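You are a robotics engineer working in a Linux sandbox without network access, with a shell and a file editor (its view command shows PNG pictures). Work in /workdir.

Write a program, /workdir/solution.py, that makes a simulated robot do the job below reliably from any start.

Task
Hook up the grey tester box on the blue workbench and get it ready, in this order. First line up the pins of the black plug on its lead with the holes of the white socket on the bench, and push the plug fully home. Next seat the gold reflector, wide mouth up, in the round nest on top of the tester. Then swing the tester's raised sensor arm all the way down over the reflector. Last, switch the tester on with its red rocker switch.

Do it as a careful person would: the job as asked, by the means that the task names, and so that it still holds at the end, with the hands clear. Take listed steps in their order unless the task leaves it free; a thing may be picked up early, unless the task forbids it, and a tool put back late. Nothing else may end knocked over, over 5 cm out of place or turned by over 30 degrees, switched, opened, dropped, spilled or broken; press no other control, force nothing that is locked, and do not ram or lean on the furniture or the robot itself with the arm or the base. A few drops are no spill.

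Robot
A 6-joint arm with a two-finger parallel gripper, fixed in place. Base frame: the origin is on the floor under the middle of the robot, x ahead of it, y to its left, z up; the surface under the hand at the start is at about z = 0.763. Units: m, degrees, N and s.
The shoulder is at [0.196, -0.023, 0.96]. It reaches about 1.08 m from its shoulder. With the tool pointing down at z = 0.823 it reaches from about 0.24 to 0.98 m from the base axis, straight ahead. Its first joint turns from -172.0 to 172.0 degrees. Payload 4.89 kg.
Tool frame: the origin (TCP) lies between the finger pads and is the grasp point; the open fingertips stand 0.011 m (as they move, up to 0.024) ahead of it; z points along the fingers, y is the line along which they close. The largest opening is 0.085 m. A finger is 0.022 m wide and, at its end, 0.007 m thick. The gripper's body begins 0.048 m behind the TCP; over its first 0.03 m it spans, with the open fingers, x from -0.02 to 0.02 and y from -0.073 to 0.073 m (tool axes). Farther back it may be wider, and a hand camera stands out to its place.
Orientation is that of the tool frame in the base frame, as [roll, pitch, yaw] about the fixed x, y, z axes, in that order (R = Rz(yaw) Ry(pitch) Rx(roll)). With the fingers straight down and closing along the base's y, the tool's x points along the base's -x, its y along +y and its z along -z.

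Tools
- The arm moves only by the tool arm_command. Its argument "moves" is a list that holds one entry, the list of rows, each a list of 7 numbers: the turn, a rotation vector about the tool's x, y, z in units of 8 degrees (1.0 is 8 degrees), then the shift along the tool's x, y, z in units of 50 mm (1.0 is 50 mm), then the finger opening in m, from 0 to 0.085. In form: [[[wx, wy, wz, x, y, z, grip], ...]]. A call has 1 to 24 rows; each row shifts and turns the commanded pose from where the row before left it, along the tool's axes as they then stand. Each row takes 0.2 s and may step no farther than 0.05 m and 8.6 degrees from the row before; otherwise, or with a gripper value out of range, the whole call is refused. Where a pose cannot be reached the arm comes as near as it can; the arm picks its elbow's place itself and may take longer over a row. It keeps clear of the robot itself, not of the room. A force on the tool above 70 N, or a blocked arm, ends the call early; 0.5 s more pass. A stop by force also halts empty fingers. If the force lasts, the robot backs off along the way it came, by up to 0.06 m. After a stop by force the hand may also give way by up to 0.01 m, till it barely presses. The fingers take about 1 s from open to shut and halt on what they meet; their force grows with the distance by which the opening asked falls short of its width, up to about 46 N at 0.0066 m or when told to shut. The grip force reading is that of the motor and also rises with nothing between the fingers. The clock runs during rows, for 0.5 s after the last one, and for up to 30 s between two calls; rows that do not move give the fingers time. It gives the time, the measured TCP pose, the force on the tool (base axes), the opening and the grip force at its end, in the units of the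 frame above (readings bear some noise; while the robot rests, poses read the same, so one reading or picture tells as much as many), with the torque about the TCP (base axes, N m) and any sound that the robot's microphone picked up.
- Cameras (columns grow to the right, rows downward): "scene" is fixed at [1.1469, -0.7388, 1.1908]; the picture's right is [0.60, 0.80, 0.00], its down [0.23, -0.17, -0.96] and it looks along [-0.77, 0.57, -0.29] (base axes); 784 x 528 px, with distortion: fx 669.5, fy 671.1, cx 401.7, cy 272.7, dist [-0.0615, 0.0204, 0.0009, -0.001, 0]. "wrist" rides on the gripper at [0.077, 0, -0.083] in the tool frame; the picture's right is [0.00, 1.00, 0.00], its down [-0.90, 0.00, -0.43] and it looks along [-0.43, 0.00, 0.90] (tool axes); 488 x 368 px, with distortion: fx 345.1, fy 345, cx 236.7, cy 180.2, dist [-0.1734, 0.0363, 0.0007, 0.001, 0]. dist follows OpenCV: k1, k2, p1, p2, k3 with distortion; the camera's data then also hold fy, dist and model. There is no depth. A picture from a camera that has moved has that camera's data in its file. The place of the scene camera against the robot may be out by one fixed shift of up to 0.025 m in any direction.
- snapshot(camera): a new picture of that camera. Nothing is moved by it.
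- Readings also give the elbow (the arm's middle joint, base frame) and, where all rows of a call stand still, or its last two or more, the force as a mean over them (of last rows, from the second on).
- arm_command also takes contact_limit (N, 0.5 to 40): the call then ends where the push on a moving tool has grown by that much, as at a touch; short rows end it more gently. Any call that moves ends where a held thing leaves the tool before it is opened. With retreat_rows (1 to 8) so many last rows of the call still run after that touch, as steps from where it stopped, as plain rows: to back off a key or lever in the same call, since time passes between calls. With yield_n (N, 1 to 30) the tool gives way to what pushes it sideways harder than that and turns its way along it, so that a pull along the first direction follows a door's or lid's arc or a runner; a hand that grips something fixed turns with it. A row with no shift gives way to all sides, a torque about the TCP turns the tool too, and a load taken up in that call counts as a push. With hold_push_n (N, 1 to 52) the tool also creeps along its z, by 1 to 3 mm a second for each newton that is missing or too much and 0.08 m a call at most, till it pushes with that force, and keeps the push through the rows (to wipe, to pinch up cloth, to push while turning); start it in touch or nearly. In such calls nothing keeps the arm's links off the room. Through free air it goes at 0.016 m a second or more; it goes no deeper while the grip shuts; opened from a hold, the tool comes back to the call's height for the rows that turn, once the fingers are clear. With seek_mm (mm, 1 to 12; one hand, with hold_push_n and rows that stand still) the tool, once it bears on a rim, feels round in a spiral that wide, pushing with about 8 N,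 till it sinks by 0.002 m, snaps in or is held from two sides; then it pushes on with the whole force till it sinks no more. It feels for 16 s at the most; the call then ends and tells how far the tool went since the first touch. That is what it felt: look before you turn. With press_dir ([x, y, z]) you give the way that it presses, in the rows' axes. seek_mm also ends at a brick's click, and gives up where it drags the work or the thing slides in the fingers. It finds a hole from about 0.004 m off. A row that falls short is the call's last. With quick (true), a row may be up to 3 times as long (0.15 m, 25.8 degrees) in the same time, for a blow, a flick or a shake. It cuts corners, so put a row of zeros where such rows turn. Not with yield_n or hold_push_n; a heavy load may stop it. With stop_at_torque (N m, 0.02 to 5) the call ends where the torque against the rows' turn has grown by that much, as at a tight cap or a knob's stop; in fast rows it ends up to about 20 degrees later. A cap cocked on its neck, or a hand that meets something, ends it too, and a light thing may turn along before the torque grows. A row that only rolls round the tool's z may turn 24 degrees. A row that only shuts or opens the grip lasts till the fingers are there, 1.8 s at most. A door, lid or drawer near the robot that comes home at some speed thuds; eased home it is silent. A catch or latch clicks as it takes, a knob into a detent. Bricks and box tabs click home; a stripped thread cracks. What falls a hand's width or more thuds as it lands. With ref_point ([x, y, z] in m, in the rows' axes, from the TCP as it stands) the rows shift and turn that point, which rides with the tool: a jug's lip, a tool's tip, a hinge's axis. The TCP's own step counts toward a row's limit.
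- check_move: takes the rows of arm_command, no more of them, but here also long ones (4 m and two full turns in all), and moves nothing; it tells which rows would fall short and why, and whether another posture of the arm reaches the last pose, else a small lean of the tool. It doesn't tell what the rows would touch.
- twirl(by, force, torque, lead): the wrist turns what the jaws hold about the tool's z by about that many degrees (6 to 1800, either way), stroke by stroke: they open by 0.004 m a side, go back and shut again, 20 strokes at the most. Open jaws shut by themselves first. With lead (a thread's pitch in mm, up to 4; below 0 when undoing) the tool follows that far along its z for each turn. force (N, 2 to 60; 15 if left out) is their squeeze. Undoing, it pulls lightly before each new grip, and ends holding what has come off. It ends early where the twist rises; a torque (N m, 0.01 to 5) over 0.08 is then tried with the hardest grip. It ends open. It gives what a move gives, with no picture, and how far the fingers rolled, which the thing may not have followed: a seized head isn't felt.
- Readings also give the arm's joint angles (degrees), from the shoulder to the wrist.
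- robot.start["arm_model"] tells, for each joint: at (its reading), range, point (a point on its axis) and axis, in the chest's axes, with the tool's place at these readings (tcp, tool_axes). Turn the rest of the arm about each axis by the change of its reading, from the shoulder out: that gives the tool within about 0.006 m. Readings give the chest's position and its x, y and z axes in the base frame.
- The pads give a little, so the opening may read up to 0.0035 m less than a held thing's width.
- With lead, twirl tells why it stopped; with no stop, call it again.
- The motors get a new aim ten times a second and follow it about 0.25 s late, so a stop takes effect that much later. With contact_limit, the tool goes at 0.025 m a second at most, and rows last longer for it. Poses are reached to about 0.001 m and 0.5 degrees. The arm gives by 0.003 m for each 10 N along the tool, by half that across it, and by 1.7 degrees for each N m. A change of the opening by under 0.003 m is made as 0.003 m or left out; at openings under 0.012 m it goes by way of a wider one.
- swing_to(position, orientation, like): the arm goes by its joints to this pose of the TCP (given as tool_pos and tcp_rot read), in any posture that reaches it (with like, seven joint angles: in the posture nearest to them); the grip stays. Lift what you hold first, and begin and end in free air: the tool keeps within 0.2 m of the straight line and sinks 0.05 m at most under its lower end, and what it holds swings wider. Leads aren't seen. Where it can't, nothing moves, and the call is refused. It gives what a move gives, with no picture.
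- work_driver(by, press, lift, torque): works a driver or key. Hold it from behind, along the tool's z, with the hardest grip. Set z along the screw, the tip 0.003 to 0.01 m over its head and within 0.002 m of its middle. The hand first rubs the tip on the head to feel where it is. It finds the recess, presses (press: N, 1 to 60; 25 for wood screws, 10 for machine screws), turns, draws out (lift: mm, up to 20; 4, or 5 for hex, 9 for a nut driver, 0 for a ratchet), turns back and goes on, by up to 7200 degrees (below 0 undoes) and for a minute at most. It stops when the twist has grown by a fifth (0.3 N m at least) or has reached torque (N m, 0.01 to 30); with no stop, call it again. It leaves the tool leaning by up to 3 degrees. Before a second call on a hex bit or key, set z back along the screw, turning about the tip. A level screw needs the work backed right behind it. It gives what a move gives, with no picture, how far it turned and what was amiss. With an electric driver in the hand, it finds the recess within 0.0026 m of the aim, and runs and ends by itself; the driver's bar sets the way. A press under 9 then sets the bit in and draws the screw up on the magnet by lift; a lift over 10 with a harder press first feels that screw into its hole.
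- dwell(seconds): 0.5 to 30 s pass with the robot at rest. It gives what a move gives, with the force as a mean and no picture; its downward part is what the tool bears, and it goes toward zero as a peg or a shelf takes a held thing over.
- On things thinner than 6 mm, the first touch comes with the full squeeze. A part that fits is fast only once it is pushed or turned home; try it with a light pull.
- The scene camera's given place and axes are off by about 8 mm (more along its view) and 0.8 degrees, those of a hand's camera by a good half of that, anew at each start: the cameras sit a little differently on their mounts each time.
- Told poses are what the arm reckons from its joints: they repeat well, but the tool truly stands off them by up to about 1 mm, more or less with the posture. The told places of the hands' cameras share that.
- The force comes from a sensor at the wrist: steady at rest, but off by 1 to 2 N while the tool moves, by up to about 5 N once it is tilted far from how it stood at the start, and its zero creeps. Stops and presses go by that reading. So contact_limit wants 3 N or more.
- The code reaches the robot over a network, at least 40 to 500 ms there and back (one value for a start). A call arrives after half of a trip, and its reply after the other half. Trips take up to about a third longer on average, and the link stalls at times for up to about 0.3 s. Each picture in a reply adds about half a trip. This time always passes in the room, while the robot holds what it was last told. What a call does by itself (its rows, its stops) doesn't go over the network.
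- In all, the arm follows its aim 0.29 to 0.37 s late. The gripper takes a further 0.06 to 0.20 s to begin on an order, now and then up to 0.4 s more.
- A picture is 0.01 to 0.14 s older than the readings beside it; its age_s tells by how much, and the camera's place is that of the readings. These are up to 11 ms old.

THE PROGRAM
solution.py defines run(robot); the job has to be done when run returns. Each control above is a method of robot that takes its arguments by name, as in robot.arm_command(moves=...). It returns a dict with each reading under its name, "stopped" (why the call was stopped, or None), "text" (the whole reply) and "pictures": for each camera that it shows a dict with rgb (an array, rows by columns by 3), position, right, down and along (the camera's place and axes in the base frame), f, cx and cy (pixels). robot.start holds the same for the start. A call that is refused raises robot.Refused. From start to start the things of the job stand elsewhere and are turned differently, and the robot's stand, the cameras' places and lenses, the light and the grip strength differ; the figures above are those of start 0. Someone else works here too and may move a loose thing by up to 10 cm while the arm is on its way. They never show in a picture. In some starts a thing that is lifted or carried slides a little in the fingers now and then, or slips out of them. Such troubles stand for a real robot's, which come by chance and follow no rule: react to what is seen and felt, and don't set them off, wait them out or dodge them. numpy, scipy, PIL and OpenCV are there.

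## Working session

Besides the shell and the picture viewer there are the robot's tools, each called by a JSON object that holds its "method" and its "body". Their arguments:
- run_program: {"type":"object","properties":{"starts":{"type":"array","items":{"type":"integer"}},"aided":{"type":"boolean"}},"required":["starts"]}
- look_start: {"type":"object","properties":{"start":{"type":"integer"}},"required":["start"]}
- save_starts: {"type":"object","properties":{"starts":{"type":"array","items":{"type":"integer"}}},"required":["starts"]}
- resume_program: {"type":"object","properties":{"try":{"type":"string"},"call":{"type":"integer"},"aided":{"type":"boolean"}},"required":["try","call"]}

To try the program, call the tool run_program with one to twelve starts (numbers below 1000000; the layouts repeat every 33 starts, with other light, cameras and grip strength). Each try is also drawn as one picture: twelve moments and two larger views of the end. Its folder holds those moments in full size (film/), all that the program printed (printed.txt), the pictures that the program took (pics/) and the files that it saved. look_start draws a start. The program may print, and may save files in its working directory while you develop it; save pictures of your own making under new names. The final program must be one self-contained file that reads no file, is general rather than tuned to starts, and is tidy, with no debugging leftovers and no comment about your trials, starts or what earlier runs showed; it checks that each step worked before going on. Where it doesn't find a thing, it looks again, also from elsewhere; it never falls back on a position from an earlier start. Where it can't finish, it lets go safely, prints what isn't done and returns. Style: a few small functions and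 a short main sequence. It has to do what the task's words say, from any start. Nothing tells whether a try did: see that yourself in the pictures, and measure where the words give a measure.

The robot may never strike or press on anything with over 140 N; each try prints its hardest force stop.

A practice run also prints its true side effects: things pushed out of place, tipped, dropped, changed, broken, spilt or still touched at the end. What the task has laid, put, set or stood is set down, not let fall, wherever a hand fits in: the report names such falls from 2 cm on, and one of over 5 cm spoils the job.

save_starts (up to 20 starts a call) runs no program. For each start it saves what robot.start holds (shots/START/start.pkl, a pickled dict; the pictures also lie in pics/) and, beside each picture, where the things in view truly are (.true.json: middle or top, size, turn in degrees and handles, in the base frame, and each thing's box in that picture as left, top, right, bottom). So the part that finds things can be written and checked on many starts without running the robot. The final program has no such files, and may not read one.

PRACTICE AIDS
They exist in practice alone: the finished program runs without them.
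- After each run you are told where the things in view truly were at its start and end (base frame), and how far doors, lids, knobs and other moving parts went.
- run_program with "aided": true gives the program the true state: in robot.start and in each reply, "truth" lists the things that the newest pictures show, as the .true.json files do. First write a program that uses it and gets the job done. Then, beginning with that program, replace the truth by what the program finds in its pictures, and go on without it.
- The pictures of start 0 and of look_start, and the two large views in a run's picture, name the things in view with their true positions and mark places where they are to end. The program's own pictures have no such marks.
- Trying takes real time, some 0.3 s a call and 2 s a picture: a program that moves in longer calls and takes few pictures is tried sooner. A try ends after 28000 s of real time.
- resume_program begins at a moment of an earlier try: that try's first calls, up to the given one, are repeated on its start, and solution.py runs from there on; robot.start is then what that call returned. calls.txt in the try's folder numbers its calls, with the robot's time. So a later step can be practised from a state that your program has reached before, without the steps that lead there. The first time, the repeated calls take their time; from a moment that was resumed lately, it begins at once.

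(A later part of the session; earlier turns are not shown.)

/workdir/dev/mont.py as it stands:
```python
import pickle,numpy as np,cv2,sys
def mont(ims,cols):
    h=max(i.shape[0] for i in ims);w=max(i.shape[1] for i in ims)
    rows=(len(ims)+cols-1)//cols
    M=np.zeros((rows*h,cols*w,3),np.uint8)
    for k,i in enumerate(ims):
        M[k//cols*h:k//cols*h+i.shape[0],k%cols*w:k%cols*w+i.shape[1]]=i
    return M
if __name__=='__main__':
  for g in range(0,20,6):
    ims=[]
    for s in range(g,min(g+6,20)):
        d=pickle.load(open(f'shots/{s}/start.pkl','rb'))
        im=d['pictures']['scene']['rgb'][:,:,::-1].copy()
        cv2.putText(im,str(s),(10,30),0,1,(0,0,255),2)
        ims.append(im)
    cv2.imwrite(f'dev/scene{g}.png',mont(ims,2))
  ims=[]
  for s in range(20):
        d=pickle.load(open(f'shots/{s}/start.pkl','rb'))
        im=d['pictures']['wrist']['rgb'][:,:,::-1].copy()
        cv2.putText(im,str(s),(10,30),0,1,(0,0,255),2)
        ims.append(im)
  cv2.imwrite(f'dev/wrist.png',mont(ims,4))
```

```bash
cd /workdir; cut -c1-420 runs/005_start17/printed.txt | head -150; cat > dev/show.py <<'E'
import pickle,cv2,sys,glob
sys.path.insert(0,'dev')
from mont import mont
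d=glob.glob(f'runs/{int(sys.argv[1]):03d}_*')[0]
L=pickle.load(open(d+'/log.pkl','rb'))
ims=[]
for k,(t,r) in enumerate(L):
  for c,p in r['pictures'].items():
    im=cv2.resize(p['rgb'][:,:,::-1],(650,490),interpolation=cv2.INTER_CUBIC)
    cv2.putText(im,f'{k} {t}',(10,30),0,1,(0,0,255),2); ims.append(im)
for g in range(0,len(ims),12): cv2.imwrite(f'dev/m{g//12}.png',mont(ims[g:g+12],3))
print(len(ims))
E
python3 dev/show.py 5
```

```text
move [ 0.747  -0.173   1.0505] -> [0.7477, -0.1735, 1.0499] [-179.9, 0.1, -179.8] err [ 0.7 -0.5 -0.6] [-0.  -0.1  0. ] None [0.4, -0.1, -0.1] [-25.0, 29.0, 0.0, 66.8, 95.9, 90.0, -25.2] 3.9 []
move [ 0.747  -0.173   0.8605] -> [0.7465, -0.1729, 0.8613] [-179.7, 0.2, 68.2] err [-0.5  0.1  0.8] [ 0.3 -0.2 -0.2] None [0.3, 0.3, -0.2] [-25.0, 37.1, 0.0, 82.8, 119.6, 90.2, 86.8] 8.7 []
-- grip {} 
    clock: 10.4 | tool_pos: [0.7464, -0.1728, 0.8614] | tcp_rot: [-179.7, 0.2, 67.7] | wrist_force: [0.4, 0.7, -0.4] | mean force: [0.52, 0.5, -0.28] | ft_torque: [-0.13, 0.06, 0.0] | grip_width: 0.0603 | grip_force: 0.0 | joint angles: [-25.0, 37.1, 0.0, 82.8, 119.6, 90.2, 87.3]
move [ 0.747  -0.173   0.7975] -> [0.7473, -0.1729, 0.7972] [179.9, -0.1, 68.2] err [ 0.3  0.1 -0.3] [-0.1  0.1 -0.2] None [0.4, 0.4, -0.6] [-25.1, 41.8, 0.0, 85.5, 127.4, 89.9, 86.8] 11.7 []
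-- grip {} 
    clock: 13.8 | tool_pos: [0.7472, -0.1728, 0.7974] | tcp_rot: [179.9, -0.1, 68.2] | wrist_force: [0.3, 0.4, -0.1] | mean force: [0.34, 0.32, -0.14] | ft_torque: [-0.09, 0.07, 0.0] | grip_width: 0.0359 | grip_force: 57.2 | joint angles: [-25.1, 41.8, 0.0, 85.5, 127.5, 89.9, 86.8]
move [ 0.7472 -0.1728  0.8574] -> [0.7472, -0.1727, 0.8576] [179.8, -0.2, 68.2] err [0.  0.1 0.2] [-0.1  0.1  0. ] None [-0.1, 0.5, -1.3] [-25.1, 37.3, 0.0, 83.2, 120.6, 89.8, 86.8] 15.3 []
move [ 0.866 -0.066  0.859] -> [0.8658, -0.066, 0.8581] [179.9, 0.0, 48.9] err [-0.2  0.  -0.9] [-0.1 -0.   0.1] None [-0.5, -0.4, -0.9] [-14.2, 50.4, 0.0, 59.1, 109.6, 90.1, 116.9] 18.4 []
move [ 0.866 -0.066  0.843] -> [0.8661, -0.0665, 0.8439] [179.9, 0.0, 48.9] err [ 0.1 -0.5  0.9] [-0.1 -0.   0.1] None [-0.4, -0.6, -0.8] [-14.2, 51.2, 0.0, 59.9, 111.2, 90.1, 116.9] 19.6 []
-- push {'contact_limit': 5} 
    clock: 22.5 | tool_pos: [0.8666, -0.0666, 0.834] | tcp_rot: [179.9, -0.1, 48.9] | wrist_force: [0.4, -0.3, 0.6] | ft_torque: [0.01, 0.04, 0.06] | grip_width: 0.0359 | grip_force: 57.1 | joint angles: [-14.2, 51.8, 0.0, 60.1, 112.1, 90.0, 116.9] | stopped in row 6: the force on the tool changed by as much as was asked; the commanded pose now lies on the row's line, as far along as the tool got
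-- seek {'hold_push_n': 40, 'seek_mm': 5} 
    clock: 32.4 | tool_pos: [0.8669, -0.0664, 0.8206] | tcp_rot: [-179.8, 0.2, 48.9] | wrist_force: [-4.6, -0.2, 2.6] | mean force: [-0.61, 0.59, 9.85] | ft_torque: [-0.04, -0.08, 0.05] | grip_width: 0.0359 | grip_force: 56.9 | joint angles: [-14.2, 52.9, 0.0, 60.2, 112.8, 90.1, 116.9] | the tool went since the first touch: [0.0002, 0.0, -0.013] | heard: snap | stopped in row 4: it sank and bears again, or is held fr
{'name': 'tester plug', 'centre': [0.866, -0.066, 0.799], 'size': [0.034, 0.036, 0.049], 'yaw': 49.0, 'tilt': 1, 'foot_top_z': [0.774, 0.824]}
-- grip {} 
    clock: 34.8 | tool_pos: [0.8669, -0.0664, 0.8206] | tcp_rot: [-179.8, 0.2, 48.9] | wrist_force: [0.4, 0.2, -0.4] | mean force: [-0.02, 0.02, -0.39] | ft_torque: [-0.05, 0.07, 0.01] | grip_width: 0.0603 | grip_force: 0.0 | joint angles: [-14.2, 52.9, 0.0, 60.2, 112.8, 90.1, 116.9]
move [ 0.8669 -0.0664  0.8706] -> [0.8678, -0.0661, 0.8693] [-179.8, 0.2, 48.9] err [ 0.9  0.3 -1.3] [0. 0. 0.] None [0.9, -0.2, -0.4] [-14.2, 50.3, 0.0, 57.5, 107.5, 90.1, 116.9] 36.0 []
-- grip {} 
    clock: 37.9 | tool_pos: [0.8679, -0.0661, 0.8693] | tcp_rot: [-179.8, 0.2, 48.9] | wrist_force: [0.6, -0.5, -0.7] | mean force: [0.48, -0.5, -0.61] | ft_torque: [0.05, 0.08, -0.01] | grip_width: 0.0 | grip_force: 45.4 | joint angles: [-14.2, 50.3, 0.0, 57.4, 107.5, 90.1, 116.9]
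{'name': 'tester plug', 'centre': [0.866, -0.066, 0.799], 'size': [0.034, 0.036, 0.049], 'yaw': 49.0, 'tilt': 1, 'foot_top_z': [0.774, 0.824]}
-- push {'contact_limit': 5} 
    clock: 40.5 | tool_pos: [0.8676, -0.0662, 0.8476] | tcp_rot: [-179.8, 0.2, 48.9] | wrist_force: [0.2, 0.3, 0.7] | ft_torque: [-0.05, -0.03, 0.02] | grip_width: 0.0 | grip_force: 45.6 | joint angles: [-14.2, 51.5, 0.0, 58.7, 109.8, 90.1, 116.9] | stopped in row 8: the force on the tool changed by as much as was asked; the commanded pose now lies on the row's line, as far along as the tool got
-- press {'hold_push_n': 50} 
    clock: 42.9 | tool_pos: [0.8674, -0.0663, 0.8473] | tcp_rot: [179.7, 0.0, 48.9] | wrist_force: [-14.1, 3.1, 50.8] | mean force: [-9.96, 2.17, 36.28] | ft_torque: [0.07, 0.35, 0.0] | grip_width: 0.0 | grip_force: 47.5 | joint angles: [-14.2, 51.5, 0.0, 59.0, 110.6, 90.1, 116.9]
move [ 0.8674 -0.0663  0.9473] -> [0.8687, -0.067, 0.9189] [180.0, 0.4, 48.9] err [  1.3  -0.7 -28.4] [ 0.3 -0.4 -0. ] None [-0.4, 0.4, -1.2] [-14.1, 48.4, 0.0, 53.5, 101.8, 90.3, 116.9] 44.4 []
-- grip {} 
    clock: 46.6 | tool_pos: [0.8686, -0.0668, 0.9194] | tcp_rot: [-179.7, 0.2, 48.9] | wrist_force: [0.2, 1.4, -0.6] | mean force: [0.07, 0.95, -0.52] | ft_torque: [-0.21, 0.03, -0.02] | grip_width: 0.0853 | grip_force: 0.0 | joint angles: [-14.2, 48.4, 0.0, 53.4, 101.4, 90.0, 116.8]
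{'name': 'tester plug', 'centre': [0.866, -0.066, 0.799], 'size': [0.034, 0.036, 0.049], 'yaw': 49.0, 'tilt': 0, 'foot_top_z': [0.774, 0.824]}
move [ 0.8686 -0.0668  1.0394] -> [0.8689, -0.0663, 1.0402] [179.8, -0.2, 179.8] err [0.3 0.5 0.8] [-0.2  0.2  0.2] None [-0.4, 0.3, -0.6] [-14.2, 47.0, 0.0, 38.2, 85.0, 89.9, -14.0] 51.1 []
move [ 0.535 -0.18   1.05 ] -> [0.5347, -0.1812, 1.0503] [179.8, 0.0, 179.7] err [-0.3 -1.2  0.3] [-0.  -0.2  0.1] None [0.4, 0.6, -0.7] [-36.3, 1.3, 0.0, 102.4, 103.5, 89.8, -36.0] 53.8 []
move [ 0.535  -0.18    0.8585] -> [0.5351, -0.1814, 0.858] [179.8, -0.2, 179.7] err [ 0.1 -1.4 -0.5] [0.  0.2 0. ] None [0.3, 0.1, -0.4] [-36.2, 14.7, 0.0, 118.9, 133.3, 90.0, -35.9] 55.6 []
move [ 0.535  -0.18    0.7985] -> [0.5353, -0.1797, 0.7982] [179.8, -0.2, 179.7] err [ 0.3  0.3 -0.3] [0. 0. 0.] None [-0.5, 0.3, 0.0] [-36.0, 21.7, 0.0, 121.6, 143.0, 90.0, -35.7] 57.1 []
-- grip {} 
    clock: 59.7 | tool_pos: [0.5356, -0.1797, 0.7987] | tcp_rot: [179.9, -0.2, 179.7] | wrist_force: [-0.2, 0.5, 0.5] | mean force: [-0.58, 0.38, 0.41] | ft_torque: [-0.08, -0.04, 0.02] | grip_width: 0.0744 | grip_force: 33.4 | joint angles: [-36.0, 21.6, 0.0, 121.6, 143.0, 90.0, -35.7]
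move [ 0.535  -0.18    0.8785] -> [0.5345, -0.1798, 0.8776] [179.8, -0.2, 179.7] err [-0.5  0.2 -0.9] [-0.1  0.  -0. ] None [-0.4, 0.3, -0.3] [-36.1, 12.6, 0.0, 118.0, 130.3, 90.0, -35.8] 61.2 []
{'name': 'gold reflector', 'centre': [0.534, -0.179, 0.854], 'size': [0.075, 0.073, 0.047], 'yaw': 42.0, 'tilt': 0, 'foot_top_z': [0.831, 0.878]}
move [ 0.619 -0.441  0.876] -> [0.5558, -0.2555, 0.8835] [-177.5, 1.6, 177.8] err [-63.2 185.5   7.5] [ 2.6 -1.5  6.2] stopped in row 6: the force on the tool passed its limit at 70 N (the readings are from after the stop); the commanded pose is now the measured one [0.2, 0.3, 0.4] [-40.7, 17.1, 0.0, 111.7, 131.7, 91.0, -38.5] 63.3 []
{'name': 'gold reflector', 'centre': [0.556, -0.256, 0.86], 'size': [0.075, 0.073, 0.047], 'yaw': 40.0, 'tilt': 3, 'foot_top_z': [0.834, 0.886]}
-- push {'contact_limit': 4} 
    clock: 64.8 | tool_pos: [0.5559, -0.2541, 0.8823] | tcp_rot: [-177.2, 1.7, 177.6] | wrist_force: [0.5, 1.7, 0.9] | ft_torque: [-0.14, 0.06, 0.01] | grip_width: 0.0744 | grip_force: 33.1 | joint angles: [-40.5, 17.2, 0.0, 112.0, 132.2, 91.2, -38.1] | stops so far: 1, the hardest at 70 N | stopped in row 2: the force on the tool changed by as much as was asked; the commanded pose now lies on the row's line, as far 
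{'name': 'gold reflector', 'centre': [0.556, -0.255, 0.858], 'size': [0.075, 0.073, 0.047], 'yaw': 40.0, 'tilt': 3, 'foot_top_z': [0.832, 0.884]}
-- grip {} 
    clock: 66.5 | tool_pos: [0.5556, -0.252, 0.8802] | tcp_rot: [-177.4, 1.6, 177.6] | wrist_force: [0.7, 6.2, -4.4] | mean force: [0.45, 4.62, -2.96] | ft_torque: [-0.05, -0.04, -0.04] | grip_width: 0.084 | grip_force: 0.2 | joint angles: [-40.4, 17.3, 0.0, 112.2, 132.3, 91.0, -38.0] | stops so far: 1, the hardest at 70 N
move [ 0.5556 -0.252   1.0302] -> [0.5551, -0.2542, 1.0326] [-177.2, 1.7, 177.6] err [-0.5 -2.2  2.4] [ 0.2 -0.1  0. ] None [0.0, 0.5, -0.5] [-40.6, 7.2, 0.0, 99.5, 109.8, 91.2, -38.2] 68.2 []
{'name': 'gold reflector', 'centre': [0.554, -0.228, 0.775], 'size': [0.075, 0.073, 0.047], 'yaw': 42.0, 'tilt': 0, 'foot_top_z': [0.751, 0.798]}
move [ 0.555 -0.296  1.01 ] -> [0.5553, -0.2959, 1.0091] [179.9, 0.0, 144.2] err [ 0.3  0.1 -0.9] [-0.1  0.  -0.2] None [0.2, 0.4, 0.1] [-44.3, 12.2, 0.0, 96.3, 108.4, 89.9, -8.5] 70.5 []
-- grip {} 
    clock: 72.5 | tool_pos: [0.5554, -0.2961, 1.0091] | tcp_rot: [179.9, -0.1, 144.1] | wrist_force: [0.1, 0.3, 0.2] | mean force: [0.09, 0.17, 0.23] | ft_torque: [-0.05, 0.01, -0.01] | grip_width: 0.04 | grip_force: 0.1 | joint angles: [-44.4, 12.2, 0.0, 96.2, 108.3, 89.9, -8.4] | stops so far: 1, the hardest at 70 N
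move [ 0.555 -0.296  0.946] -> [0.5546, -0.2952, 0.9484] [180.0, 0.0, 144.1] err [-0.4  0.8  2.4] [ 0.1 -0.1 -0. ] None [1.0, 3.2, 4.9] [-44.3, 15.3, 0.0, 102.0, 117.3, 90.0, -8.4] 73.7 []
-- grip {} 
    clock: 75.6 | tool_pos: [0.555, -0.2959, 0.9463] | tcp_rot: [179.9, -0.3, 144.0] | wrist_force: [0.7, 0.8, 0.5] | mean force: [0.46, 1.41, 1.08] | ft_torque: [-0.12, 0.11, -0.01] | grip_width: 0.0 | grip_force: 45.5 | joint angles: [-44.3, 15.6, 0.0, 101.9, 117.2, 90.0, -8.4] | stops so far: 1, the hardest at 70 N
move [ 0.5466 -0.3097  0.946 ] -> [0.5464, -0.3095, 0.9464] [-179.8, 0.0, 154.3] err [-0.2  0.2  0.4] [ 0.2 -0.  -0.3] None [0.6, -0.3, 0.1] [-45.9, 15.4, 0.0, 102.1, 117.6, 90.1, -20.1] 77.7 []
['clock: 77.7', 'tool_pos: [0.5464, -0.3095, 0.9464]', 'tcp_rot: [-179.8, 0.0, 154.3]', 'wrist_force: [0.6, -0.3, 0.1]', 'ft_torque: [0.04, 0.1, -0.01]', 'grip_width: 0.0']
move [ 0.5407 -0.3246  0.946 ] -> [0.5409, -0.3229, 0.9465] [179.5, 0.1, 163.8] err [0.2 1.7 0.5] [-0.5 -0.1  0.2] None [1.5, 6.8, 3.5] [-47.5, 15.8, 0.0, 101.6, 117.2, 89.5, -31.2] 79.2 []
['clock: 79.2', 'tool_pos: [0.5409, -0.3229, 0.9465]', 'tcp_rot: [179.5, 0.1, 163.8]', 'wrist_force: [1.5, 6.8, 3.5]', 'ft_torque: [0.09, 0.18, 0.02]', 'grip_width: 0.0']
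move [ 0.5374 -0.3404  0.946 ] -> [0.5375, -0.3396, 0.9462] [-179.7, 0.1, 174.2] err [0.1 0.8 0.2] [ 0.3 -0.1 -0.2] None [-0.2, 7.6, 2.5] [-48.6, 16.6, 0.0, 100.7, 117.5, 90.2, -42.8] 80.8 []
['clock: 80.8', 'tool_pos: [0.5375, -0.3396, 0.9462]', 'tcp_rot: [-179.7, 0.1, 174.2]', 'wrist_force: [-0.2, 7.6, 2.5]', 'ft_torque: [-0.04, 0.02, 0.05]', 'grip_width: 0.0']
move [ 0.537  -0.3564  0.946 ] -> [0.5372, -0.3568, 0.9465] [179.6, 0.0, -176.0] err [ 0.2 -0.4  0.5] [-0.4  0.  -0. ] None [-0.9, 7.7, 3.6] [-49.9, 18.0, 0.0, 98.6, 116.3, 89.8, -53.9] 82.3 []
['clock: 82.3', 'tool_pos: [0.5372, -0.3568, 0.9465]', 'tcp_rot: [179.6, 0.0, -176.0]', 'wrist_force: [-0.9, 7.7, 3.6]', 'ft_torque: [-0.07, -0.03, 0.03]', 'grip_width: 0.0']
move [ 0.5393 -0.3723  0.946 ] -> [0.5394, -0.3725, 0.9464] [-179.9, -0.1, -166.1] err [ 0.1 -0.2  0.4] [0.1 0.1 0.1] None [-0.4, 7.2, 4.6] [-50.5, 19.3, 0.0, 96.9, 116.2, 90.1, -64.5] 83.8 []
['clock: 83.8', 'tool_pos: [0.5394, -0.3725, 0.9464]', 'tcp_rot: [-179.9, -0.1, -166.1]', 'wrist_force: [-0.4, 7.2, 4.6]', 'ft_torque: [0.06, -0.09, 0.06]', 'grip_width: 0.0']
move [ 0.5444 -0.3876  0.946 ] -> [0.5441, -0.3873, 0.9463] [-179.7, 0.0, -155.8] err [-0.3  0.3  0.3] [ 0.3 -0.  -0.2] None [0.6, 7.1, 4.2] [-51.1, 20.8, 0.0, 94.8, 115.9, 90.1, -75.3] 85.3 []
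['clock: 85.3', 'tool_pos: [0.5441, -0.3873, 0.9463]', 'tcp_rot: [-179.7, 0.0, -155.8]', 'wrist_force: [0.6, 7.1, 4.2]', 'ft_torque: [0.01, -0.09, 0.08]', 'grip_width: 0.0']
move [ 0.552  -0.4017  0.946 ] -> [0.5516, -0.4018, 0.9461] [179.9, -0.1, -146.1] err [-0.4 -0.1  0.1] [-0.1  0.1  0.1] None [-0.8, 7.9, 5.2] [-51.4, 22.9, 0.0, 91.8, 114.5, 90.1, -85.3] 87.0 []
['clock: 87.0', 'tool_pos: [0.5516, -0.4018, 0.9461]', 'tcp_rot: [179.9, -0.1, -146.1]', 'wrist_force: [-0.8, 7.9, 5.2]', 'ft_torque: [-0.07, -0.07, 0.07]', 'grip_width: 0.0']
move [ 0.562  -0.4143  0.946 ] -> [0.5615, -0.4145, 0.9459] [-179.8, 0.1, -136.1] err [-0.5 -0.2 -0.1] [ 0.2 -0.1  0.1] None [-2.4, 7.3, 5.1] [-51.5, 24.7, 0.0, 89.1, 114.0, 89.9, -95.4] 88.6 []
['clock: 88.6', 'tool_pos: [0.5615, -0.4145, 0.9459]', 'tcp_rot: [-179.8, 0.1, -136.1]', 'wrist_force: [-2.4, 7.3, 5.1]', 'ft_torque: [0.06, 0.03, 0.09]', 'grip_width: 0.0']
move [ 0.574 -0.425  0.946] -> [0.5732, -0.4254, 0.9461] [179.5, 0.1, -126.0] err [-0.8 -0.4  0.1] [-0.5 -0.1 -0. ] None [-4.4, 6.3, 5.3] [-51.2, 27.0, 0.0, 85.5, 112.0, 90.0, -105.3] 90.1 []
['clock: 90.1', 'tool_pos: [0.5732, -0.4254, 0.9461]', 'tcp_rot: [179.5, 0.1, -126.0]', 'wrist_force: [-4.4, 6.3, 5.3]', 'ft_torque: [-0.05, 0.06, 0.06]', 'grip_width: 0.0']
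move [ 0.5877 -0.4334  0.946 ] -> [0.5874, -0.434, 0.9459] [-179.8, -0.2, -115.9] err [-0.3 -0.6 -0.1] [ 0.2  0.2 -0.1] None [-4.4, 5.6, 5.0] [-50.7, 28.8, 0.0, 82.9, 111.9, 90.1, -114.8] 91.7 []
['clock: 91.7', 'tool_pos: [0.5874, -0.434, 0.9459]', 'tcp_rot: [-179.8, -0.2, -115.9]', 'wrist_force: [-4.4, 5.6, 5.0]', 'ft_torque: [0.08, 0.07, 0.03]', 'grip_width: 0.0']
move [ 0.6026 -0.4393  0.946 ] -> [0.5995, -0.4393, 0.9462] [179.4, -0.1, -106.4] err [-3.1  0.   0.2] [-0.6  0.1  0.4] None [-14.7, 4.6, 5.8] [-50.1, 30.9, 0.0, 79.5, 109.9, 90.4, -123.7] 93.2 []
['clock: 93.2', 'tool_pos: [0.5995, -0.4393, 0.9462]', 'tcp_rot: [179.4, -0.1, -106.4]', 'wrist_force: [-14.7, 4.6, 5.8]', 'ft_torque: [0.12, 0.18, 0.05]', 'grip_width: 0.0']
move [ 0.6184 -0.4426  0.946 ] -> [0.5996, -0.4407, 0.9462] [179.4, -0.1, -101.1] err [-18.8   1.9   0.2] [-0.6  0.1  5.1] stopped in row 2: the force on the tool changed by as much as was asked; the commanded pose now lies on the row's line, as far along as the tool got [-5.2, 1.3, 3.3] [-50.2, 30.9, 0.0, 79.5, 110.0, 90.5, -129.1] 94.7 []
['clock: 94.7', 'tool_pos: [0.5996, -0.4407, 0.9462]', 'tcp_rot: [179.4, -0.1, -101.1]', 'wrist_force: [-5.2, 1.3, 3.3]', 'ft_torque: [-0.01, 0.05, -0.01]', 'grip_width: 0.0']
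move [ 0.6248 -0.4431  0.946 ] -> [0.5997, -0.4414, 0.9462] [178.9, 0.1, -97.8] err [-25.1   1.7   0.2] [-1.1 -0.2  5.8] stopped in row 2: the force on the tool changed by as much as was asked; the commanded pose now lies on the row's line, as far along as the tool got [-4.6, 1.3, 2.7] [-50.1, 31.2, 0.0, 78.8, 109.2, 90.7, -132.4] 96.3 []
['clock: 96.3', 'tool_pos: [0.5997, -0.4414, 0.9462]', 'tcp_rot: [178.9, 0.1, -97.8]', 'wrist_force: [-4.6, 1.3, 2.7]', 'ft_torque: [-0.16, 0.05, 0.01]', 'grip_width: 0.0']
{'name': 'sensor arm', 'centre': [0.621, -0.42, 0.904], 'handles': [[0.619, -0.441, 0.93]], 'moves': 'turns', 'axis': [0.0, 0.0, -1.0], 'pivot': [0.629, -0.351, 0.896], 'now': -0.0, 'shut_open': [0.0, 120.0]}
-- grip {} 
    clock: 98.6 | tool_pos: [0.5993, -0.4414, 0.9475] | tcp_rot: [179.1, 0.0, -97.8] | wrist_force: [-2.2, 0.4, 2.4] | mean force: [-3.85, 1.05, 1.68] | ft_torque: [-0.07, -0.09, 0.0] | grip_width: 0.0411 | grip_force: 0.1 | joint angles: [-50.2, 31.0, 0.0, 78.9, 109.3, 90.6, -132.4] | stops so far: 1, the hardest at 70 N
move [ 0.5993 -0.4414  1.0075] -> [0.6006, -0.4413, 1.0052] [179.1, 0.0, -97.8] err [ 1.3  0.1 -2.3] [0. 0. 0.] None [-0.3, -0.1, 0.3] [-50.1, 28.9, 0.0, 73.5, 101.6, 90.6, -132.3] 99.9 []
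{'name': 'sensor arm', 'centre': [0.621, -0.42, 0.904], 'handles': [[0.619, -0.441, 0.93]], 'moves': 'turns', 'axis': [0.0, 0.0, -1.0], 'pivot': [0.629, -0.351, 0.896], 'now': -0.0, 'shut_open': [0.0, 120.0]}
move [ 0.7213 -0.4312  1.0052] -> [0.7217, -0.4305, 1.005] [179.9, 0.1, -130.9] err [ 0.4  0.7 -0.2] [-0.1 -0.1 -0.1] None [1.1, 0.1, -0.3] [-42.9, 42.5, 0.0, 51.3, 93.7, 89.9, -91.9] 102.0 []
move [ 0.7213 -0.4312  0.882 ] -> [0.7214, -0.4324, 0.883] [-180.0, 0.1, -130.8] err [ 0.1 -1.2  1. ] [ 0.1  0.  -0.1] None [-0.3, -0.5, -0.3] [-43.0, 46.5, 0.0, 62.6, 109.0, 89.9, -92.1] 103.6 []
-- grip {} 
    clock: 105.9 | tool_pos: [0.7214, -0.4323, 0.8832] | tcp_rot: [-180.0, 0.1, -130.8] | wrist_force: [-0.5, -0.3, -0.3] | mean force: [-0.53, -0.39, -0.38] | ft_torque: [0.02, -0.05, -0.01] | grip_width: 0.0 | grip_force: 45.9 | joint angles: [-43.0, 46.4, 0.0, 62.6, 109.0, 89.9, -92.1] | stops so far: 1, the hardest at 70 N
move [ 0.7213 -0.4312  0.842 ] -> [0.7213, -0.4314, 0.8422] [-180.0, 0.1, -130.8] err [-0.  -0.2  0.2] [0. 0. 0.] None [0.5, -0.3, 0.1] [-42.9, 48.6, 0.0, 64.9, 113.5, 89.9, -92.1] 107.2 []
-- push {'contact_limit': 4} 
    clock: 109.7 | tool_pos: [0.7215, -0.4321, 0.8325] | tcp_rot: [180.0, 0.1, -130.9] | wrist_force: [1.4, -0.7, 0.1] | ft_torque: [0.01, 0.17, 0.0] | grip_width: 0.0 | grip_force: 46.3 | joint angles: [-42.9, 49.3, 0.0, 65.3, 114.6, 89.9, -92.1] | stops so far: 1, the hardest at 70 N | stopped in row 8: the force on the tool changed by as much as was asked; the commanded pose now lies on the row's line, as far alon
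{'name': 'power switch', 'centre': [0.713, -0.424, 0.802], 'moves': 'turns', 'axis': [0.66, 0.75, 0.0], 'pivot': [0.713, -0.424, 0.798], 'now': -12.0, 'shut_open': [-12.0, 12.0]}
-- push {'contact_limit': 4} 
    clock: 111.2 | tool_pos: [0.7216, -0.4321, 0.8325] | tcp_rot: [180.0, 0.1, -130.8] | wrist_force: [1.1, -1.2, -0.1] | ft_torque: [0.07, 0.12, 0.02] | grip_width: 0.0 | grip_force: 45.3 | joint angles: [-42.9, 49.3, 0.0, 65.3, 114.6, 89.9, -92.1] | stops so far: 1, the hardest at 70 N | stopped in row 3: the force on the tool changed by as much as was asked; the commanded pose now lies on the row's line, as far al
{'name': 'power switch', 'centre': [0.713, -0.424, 0.802], 'moves': 'turns', 'axis': [0.66, 0.75, 0.0], 'pivot': [0.713, -0.424, 0.798], 'now': -11.9, 'shut_open': [-12.0, 12.0]}
-- push {'contact_limit': 4} 
    clock: 112.7 | tool_pos: [0.7216, -0.4321, 0.8325] | tcp_rot: [-180.0, 0.1, -130.9] | wrist_force: [1.2, -1.3, 0.2] | ft_torque: [0.08, 0.14, -0.01] | grip_width: 0.0 | grip_force: 47.2 | joint angles: [-42.9, 49.3, 0.0, 65.3, 114.6, 89.9, -92.1] | stops so far: 1, the hardest at 70 N | stopped in row 3: the force on the tool changed by as much as was asked; the commanded pose now lies on the row's line, as far a
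{'name': 'power switch', 'centre': [0.713, -0.424, 0.802], 'moves': 'turns', 'axis': [0.66, 0.75, 0.0], 'pivot': [0.713, -0.424, 0.798], 'now': -11.9, 'shut_open': [-12.0, 12.0]}
-- push {'contact_limit': 4} 
    clock: 114.2 | tool_pos: [0.7215, -0.432, 0.8325] | tcp_rot: [-179.7, 0.1, -130.9] | wrist_force: [1.0, -0.9, 0.1] | ft_torque: [0.02, 0.08, 0.01] | grip_width: 0.0 | grip_force: 46.4 | joint angles: [-42.9, 49.1, 0.0, 65.6, 115.0, 89.9, -92.0] | stops so far: 1, the hardest at 70 N | stopped in row 3: the force on the tool changed by as much as was asked; the commanded pose now lies on the row's line, as far alo
{'name': 'power switch', 'centre': [0.713, -0.424, 0.802], 'moves': 'turns', 'axis': [0.66, 0.75, 0.0], 'pivot': [0.713, -0.424, 0.798], 'now': -12.0, 'shut_open': [-12.0, 12.0]}
move [ 0.7215 -0.432   1.0325] -> [0.7218, -0.4315, 1.032] [-179.7, 0.1, -130.9] err [ 0.3  0.5 -0.5] [0. 0. 0.] None [0.0, 0.0, 0.3] [-42.9, 42.1, 0.0, 48.1, 90.5, 89.9, -92.0] 116.3 []
-- grip {} 
    clock: 118.6 | tool_pos: [0.7219, -0.4316, 1.032] | tcp_rot: [-179.8, 0.1, -130.9] | wrist_force: [-0.1, 0.1, 0.1] | mean force: [0.02, 0.01, 0.23] | ft_torque: [-0.04, 0.0, -0.01] | grip_width: 0.0848 | grip_force: 0.1 | joint angles: [-42.9, 42.2, 0.0, 48.0, 90.4, 89.9, -92.0] | stops so far: 1, the hardest at 70 N
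35
```

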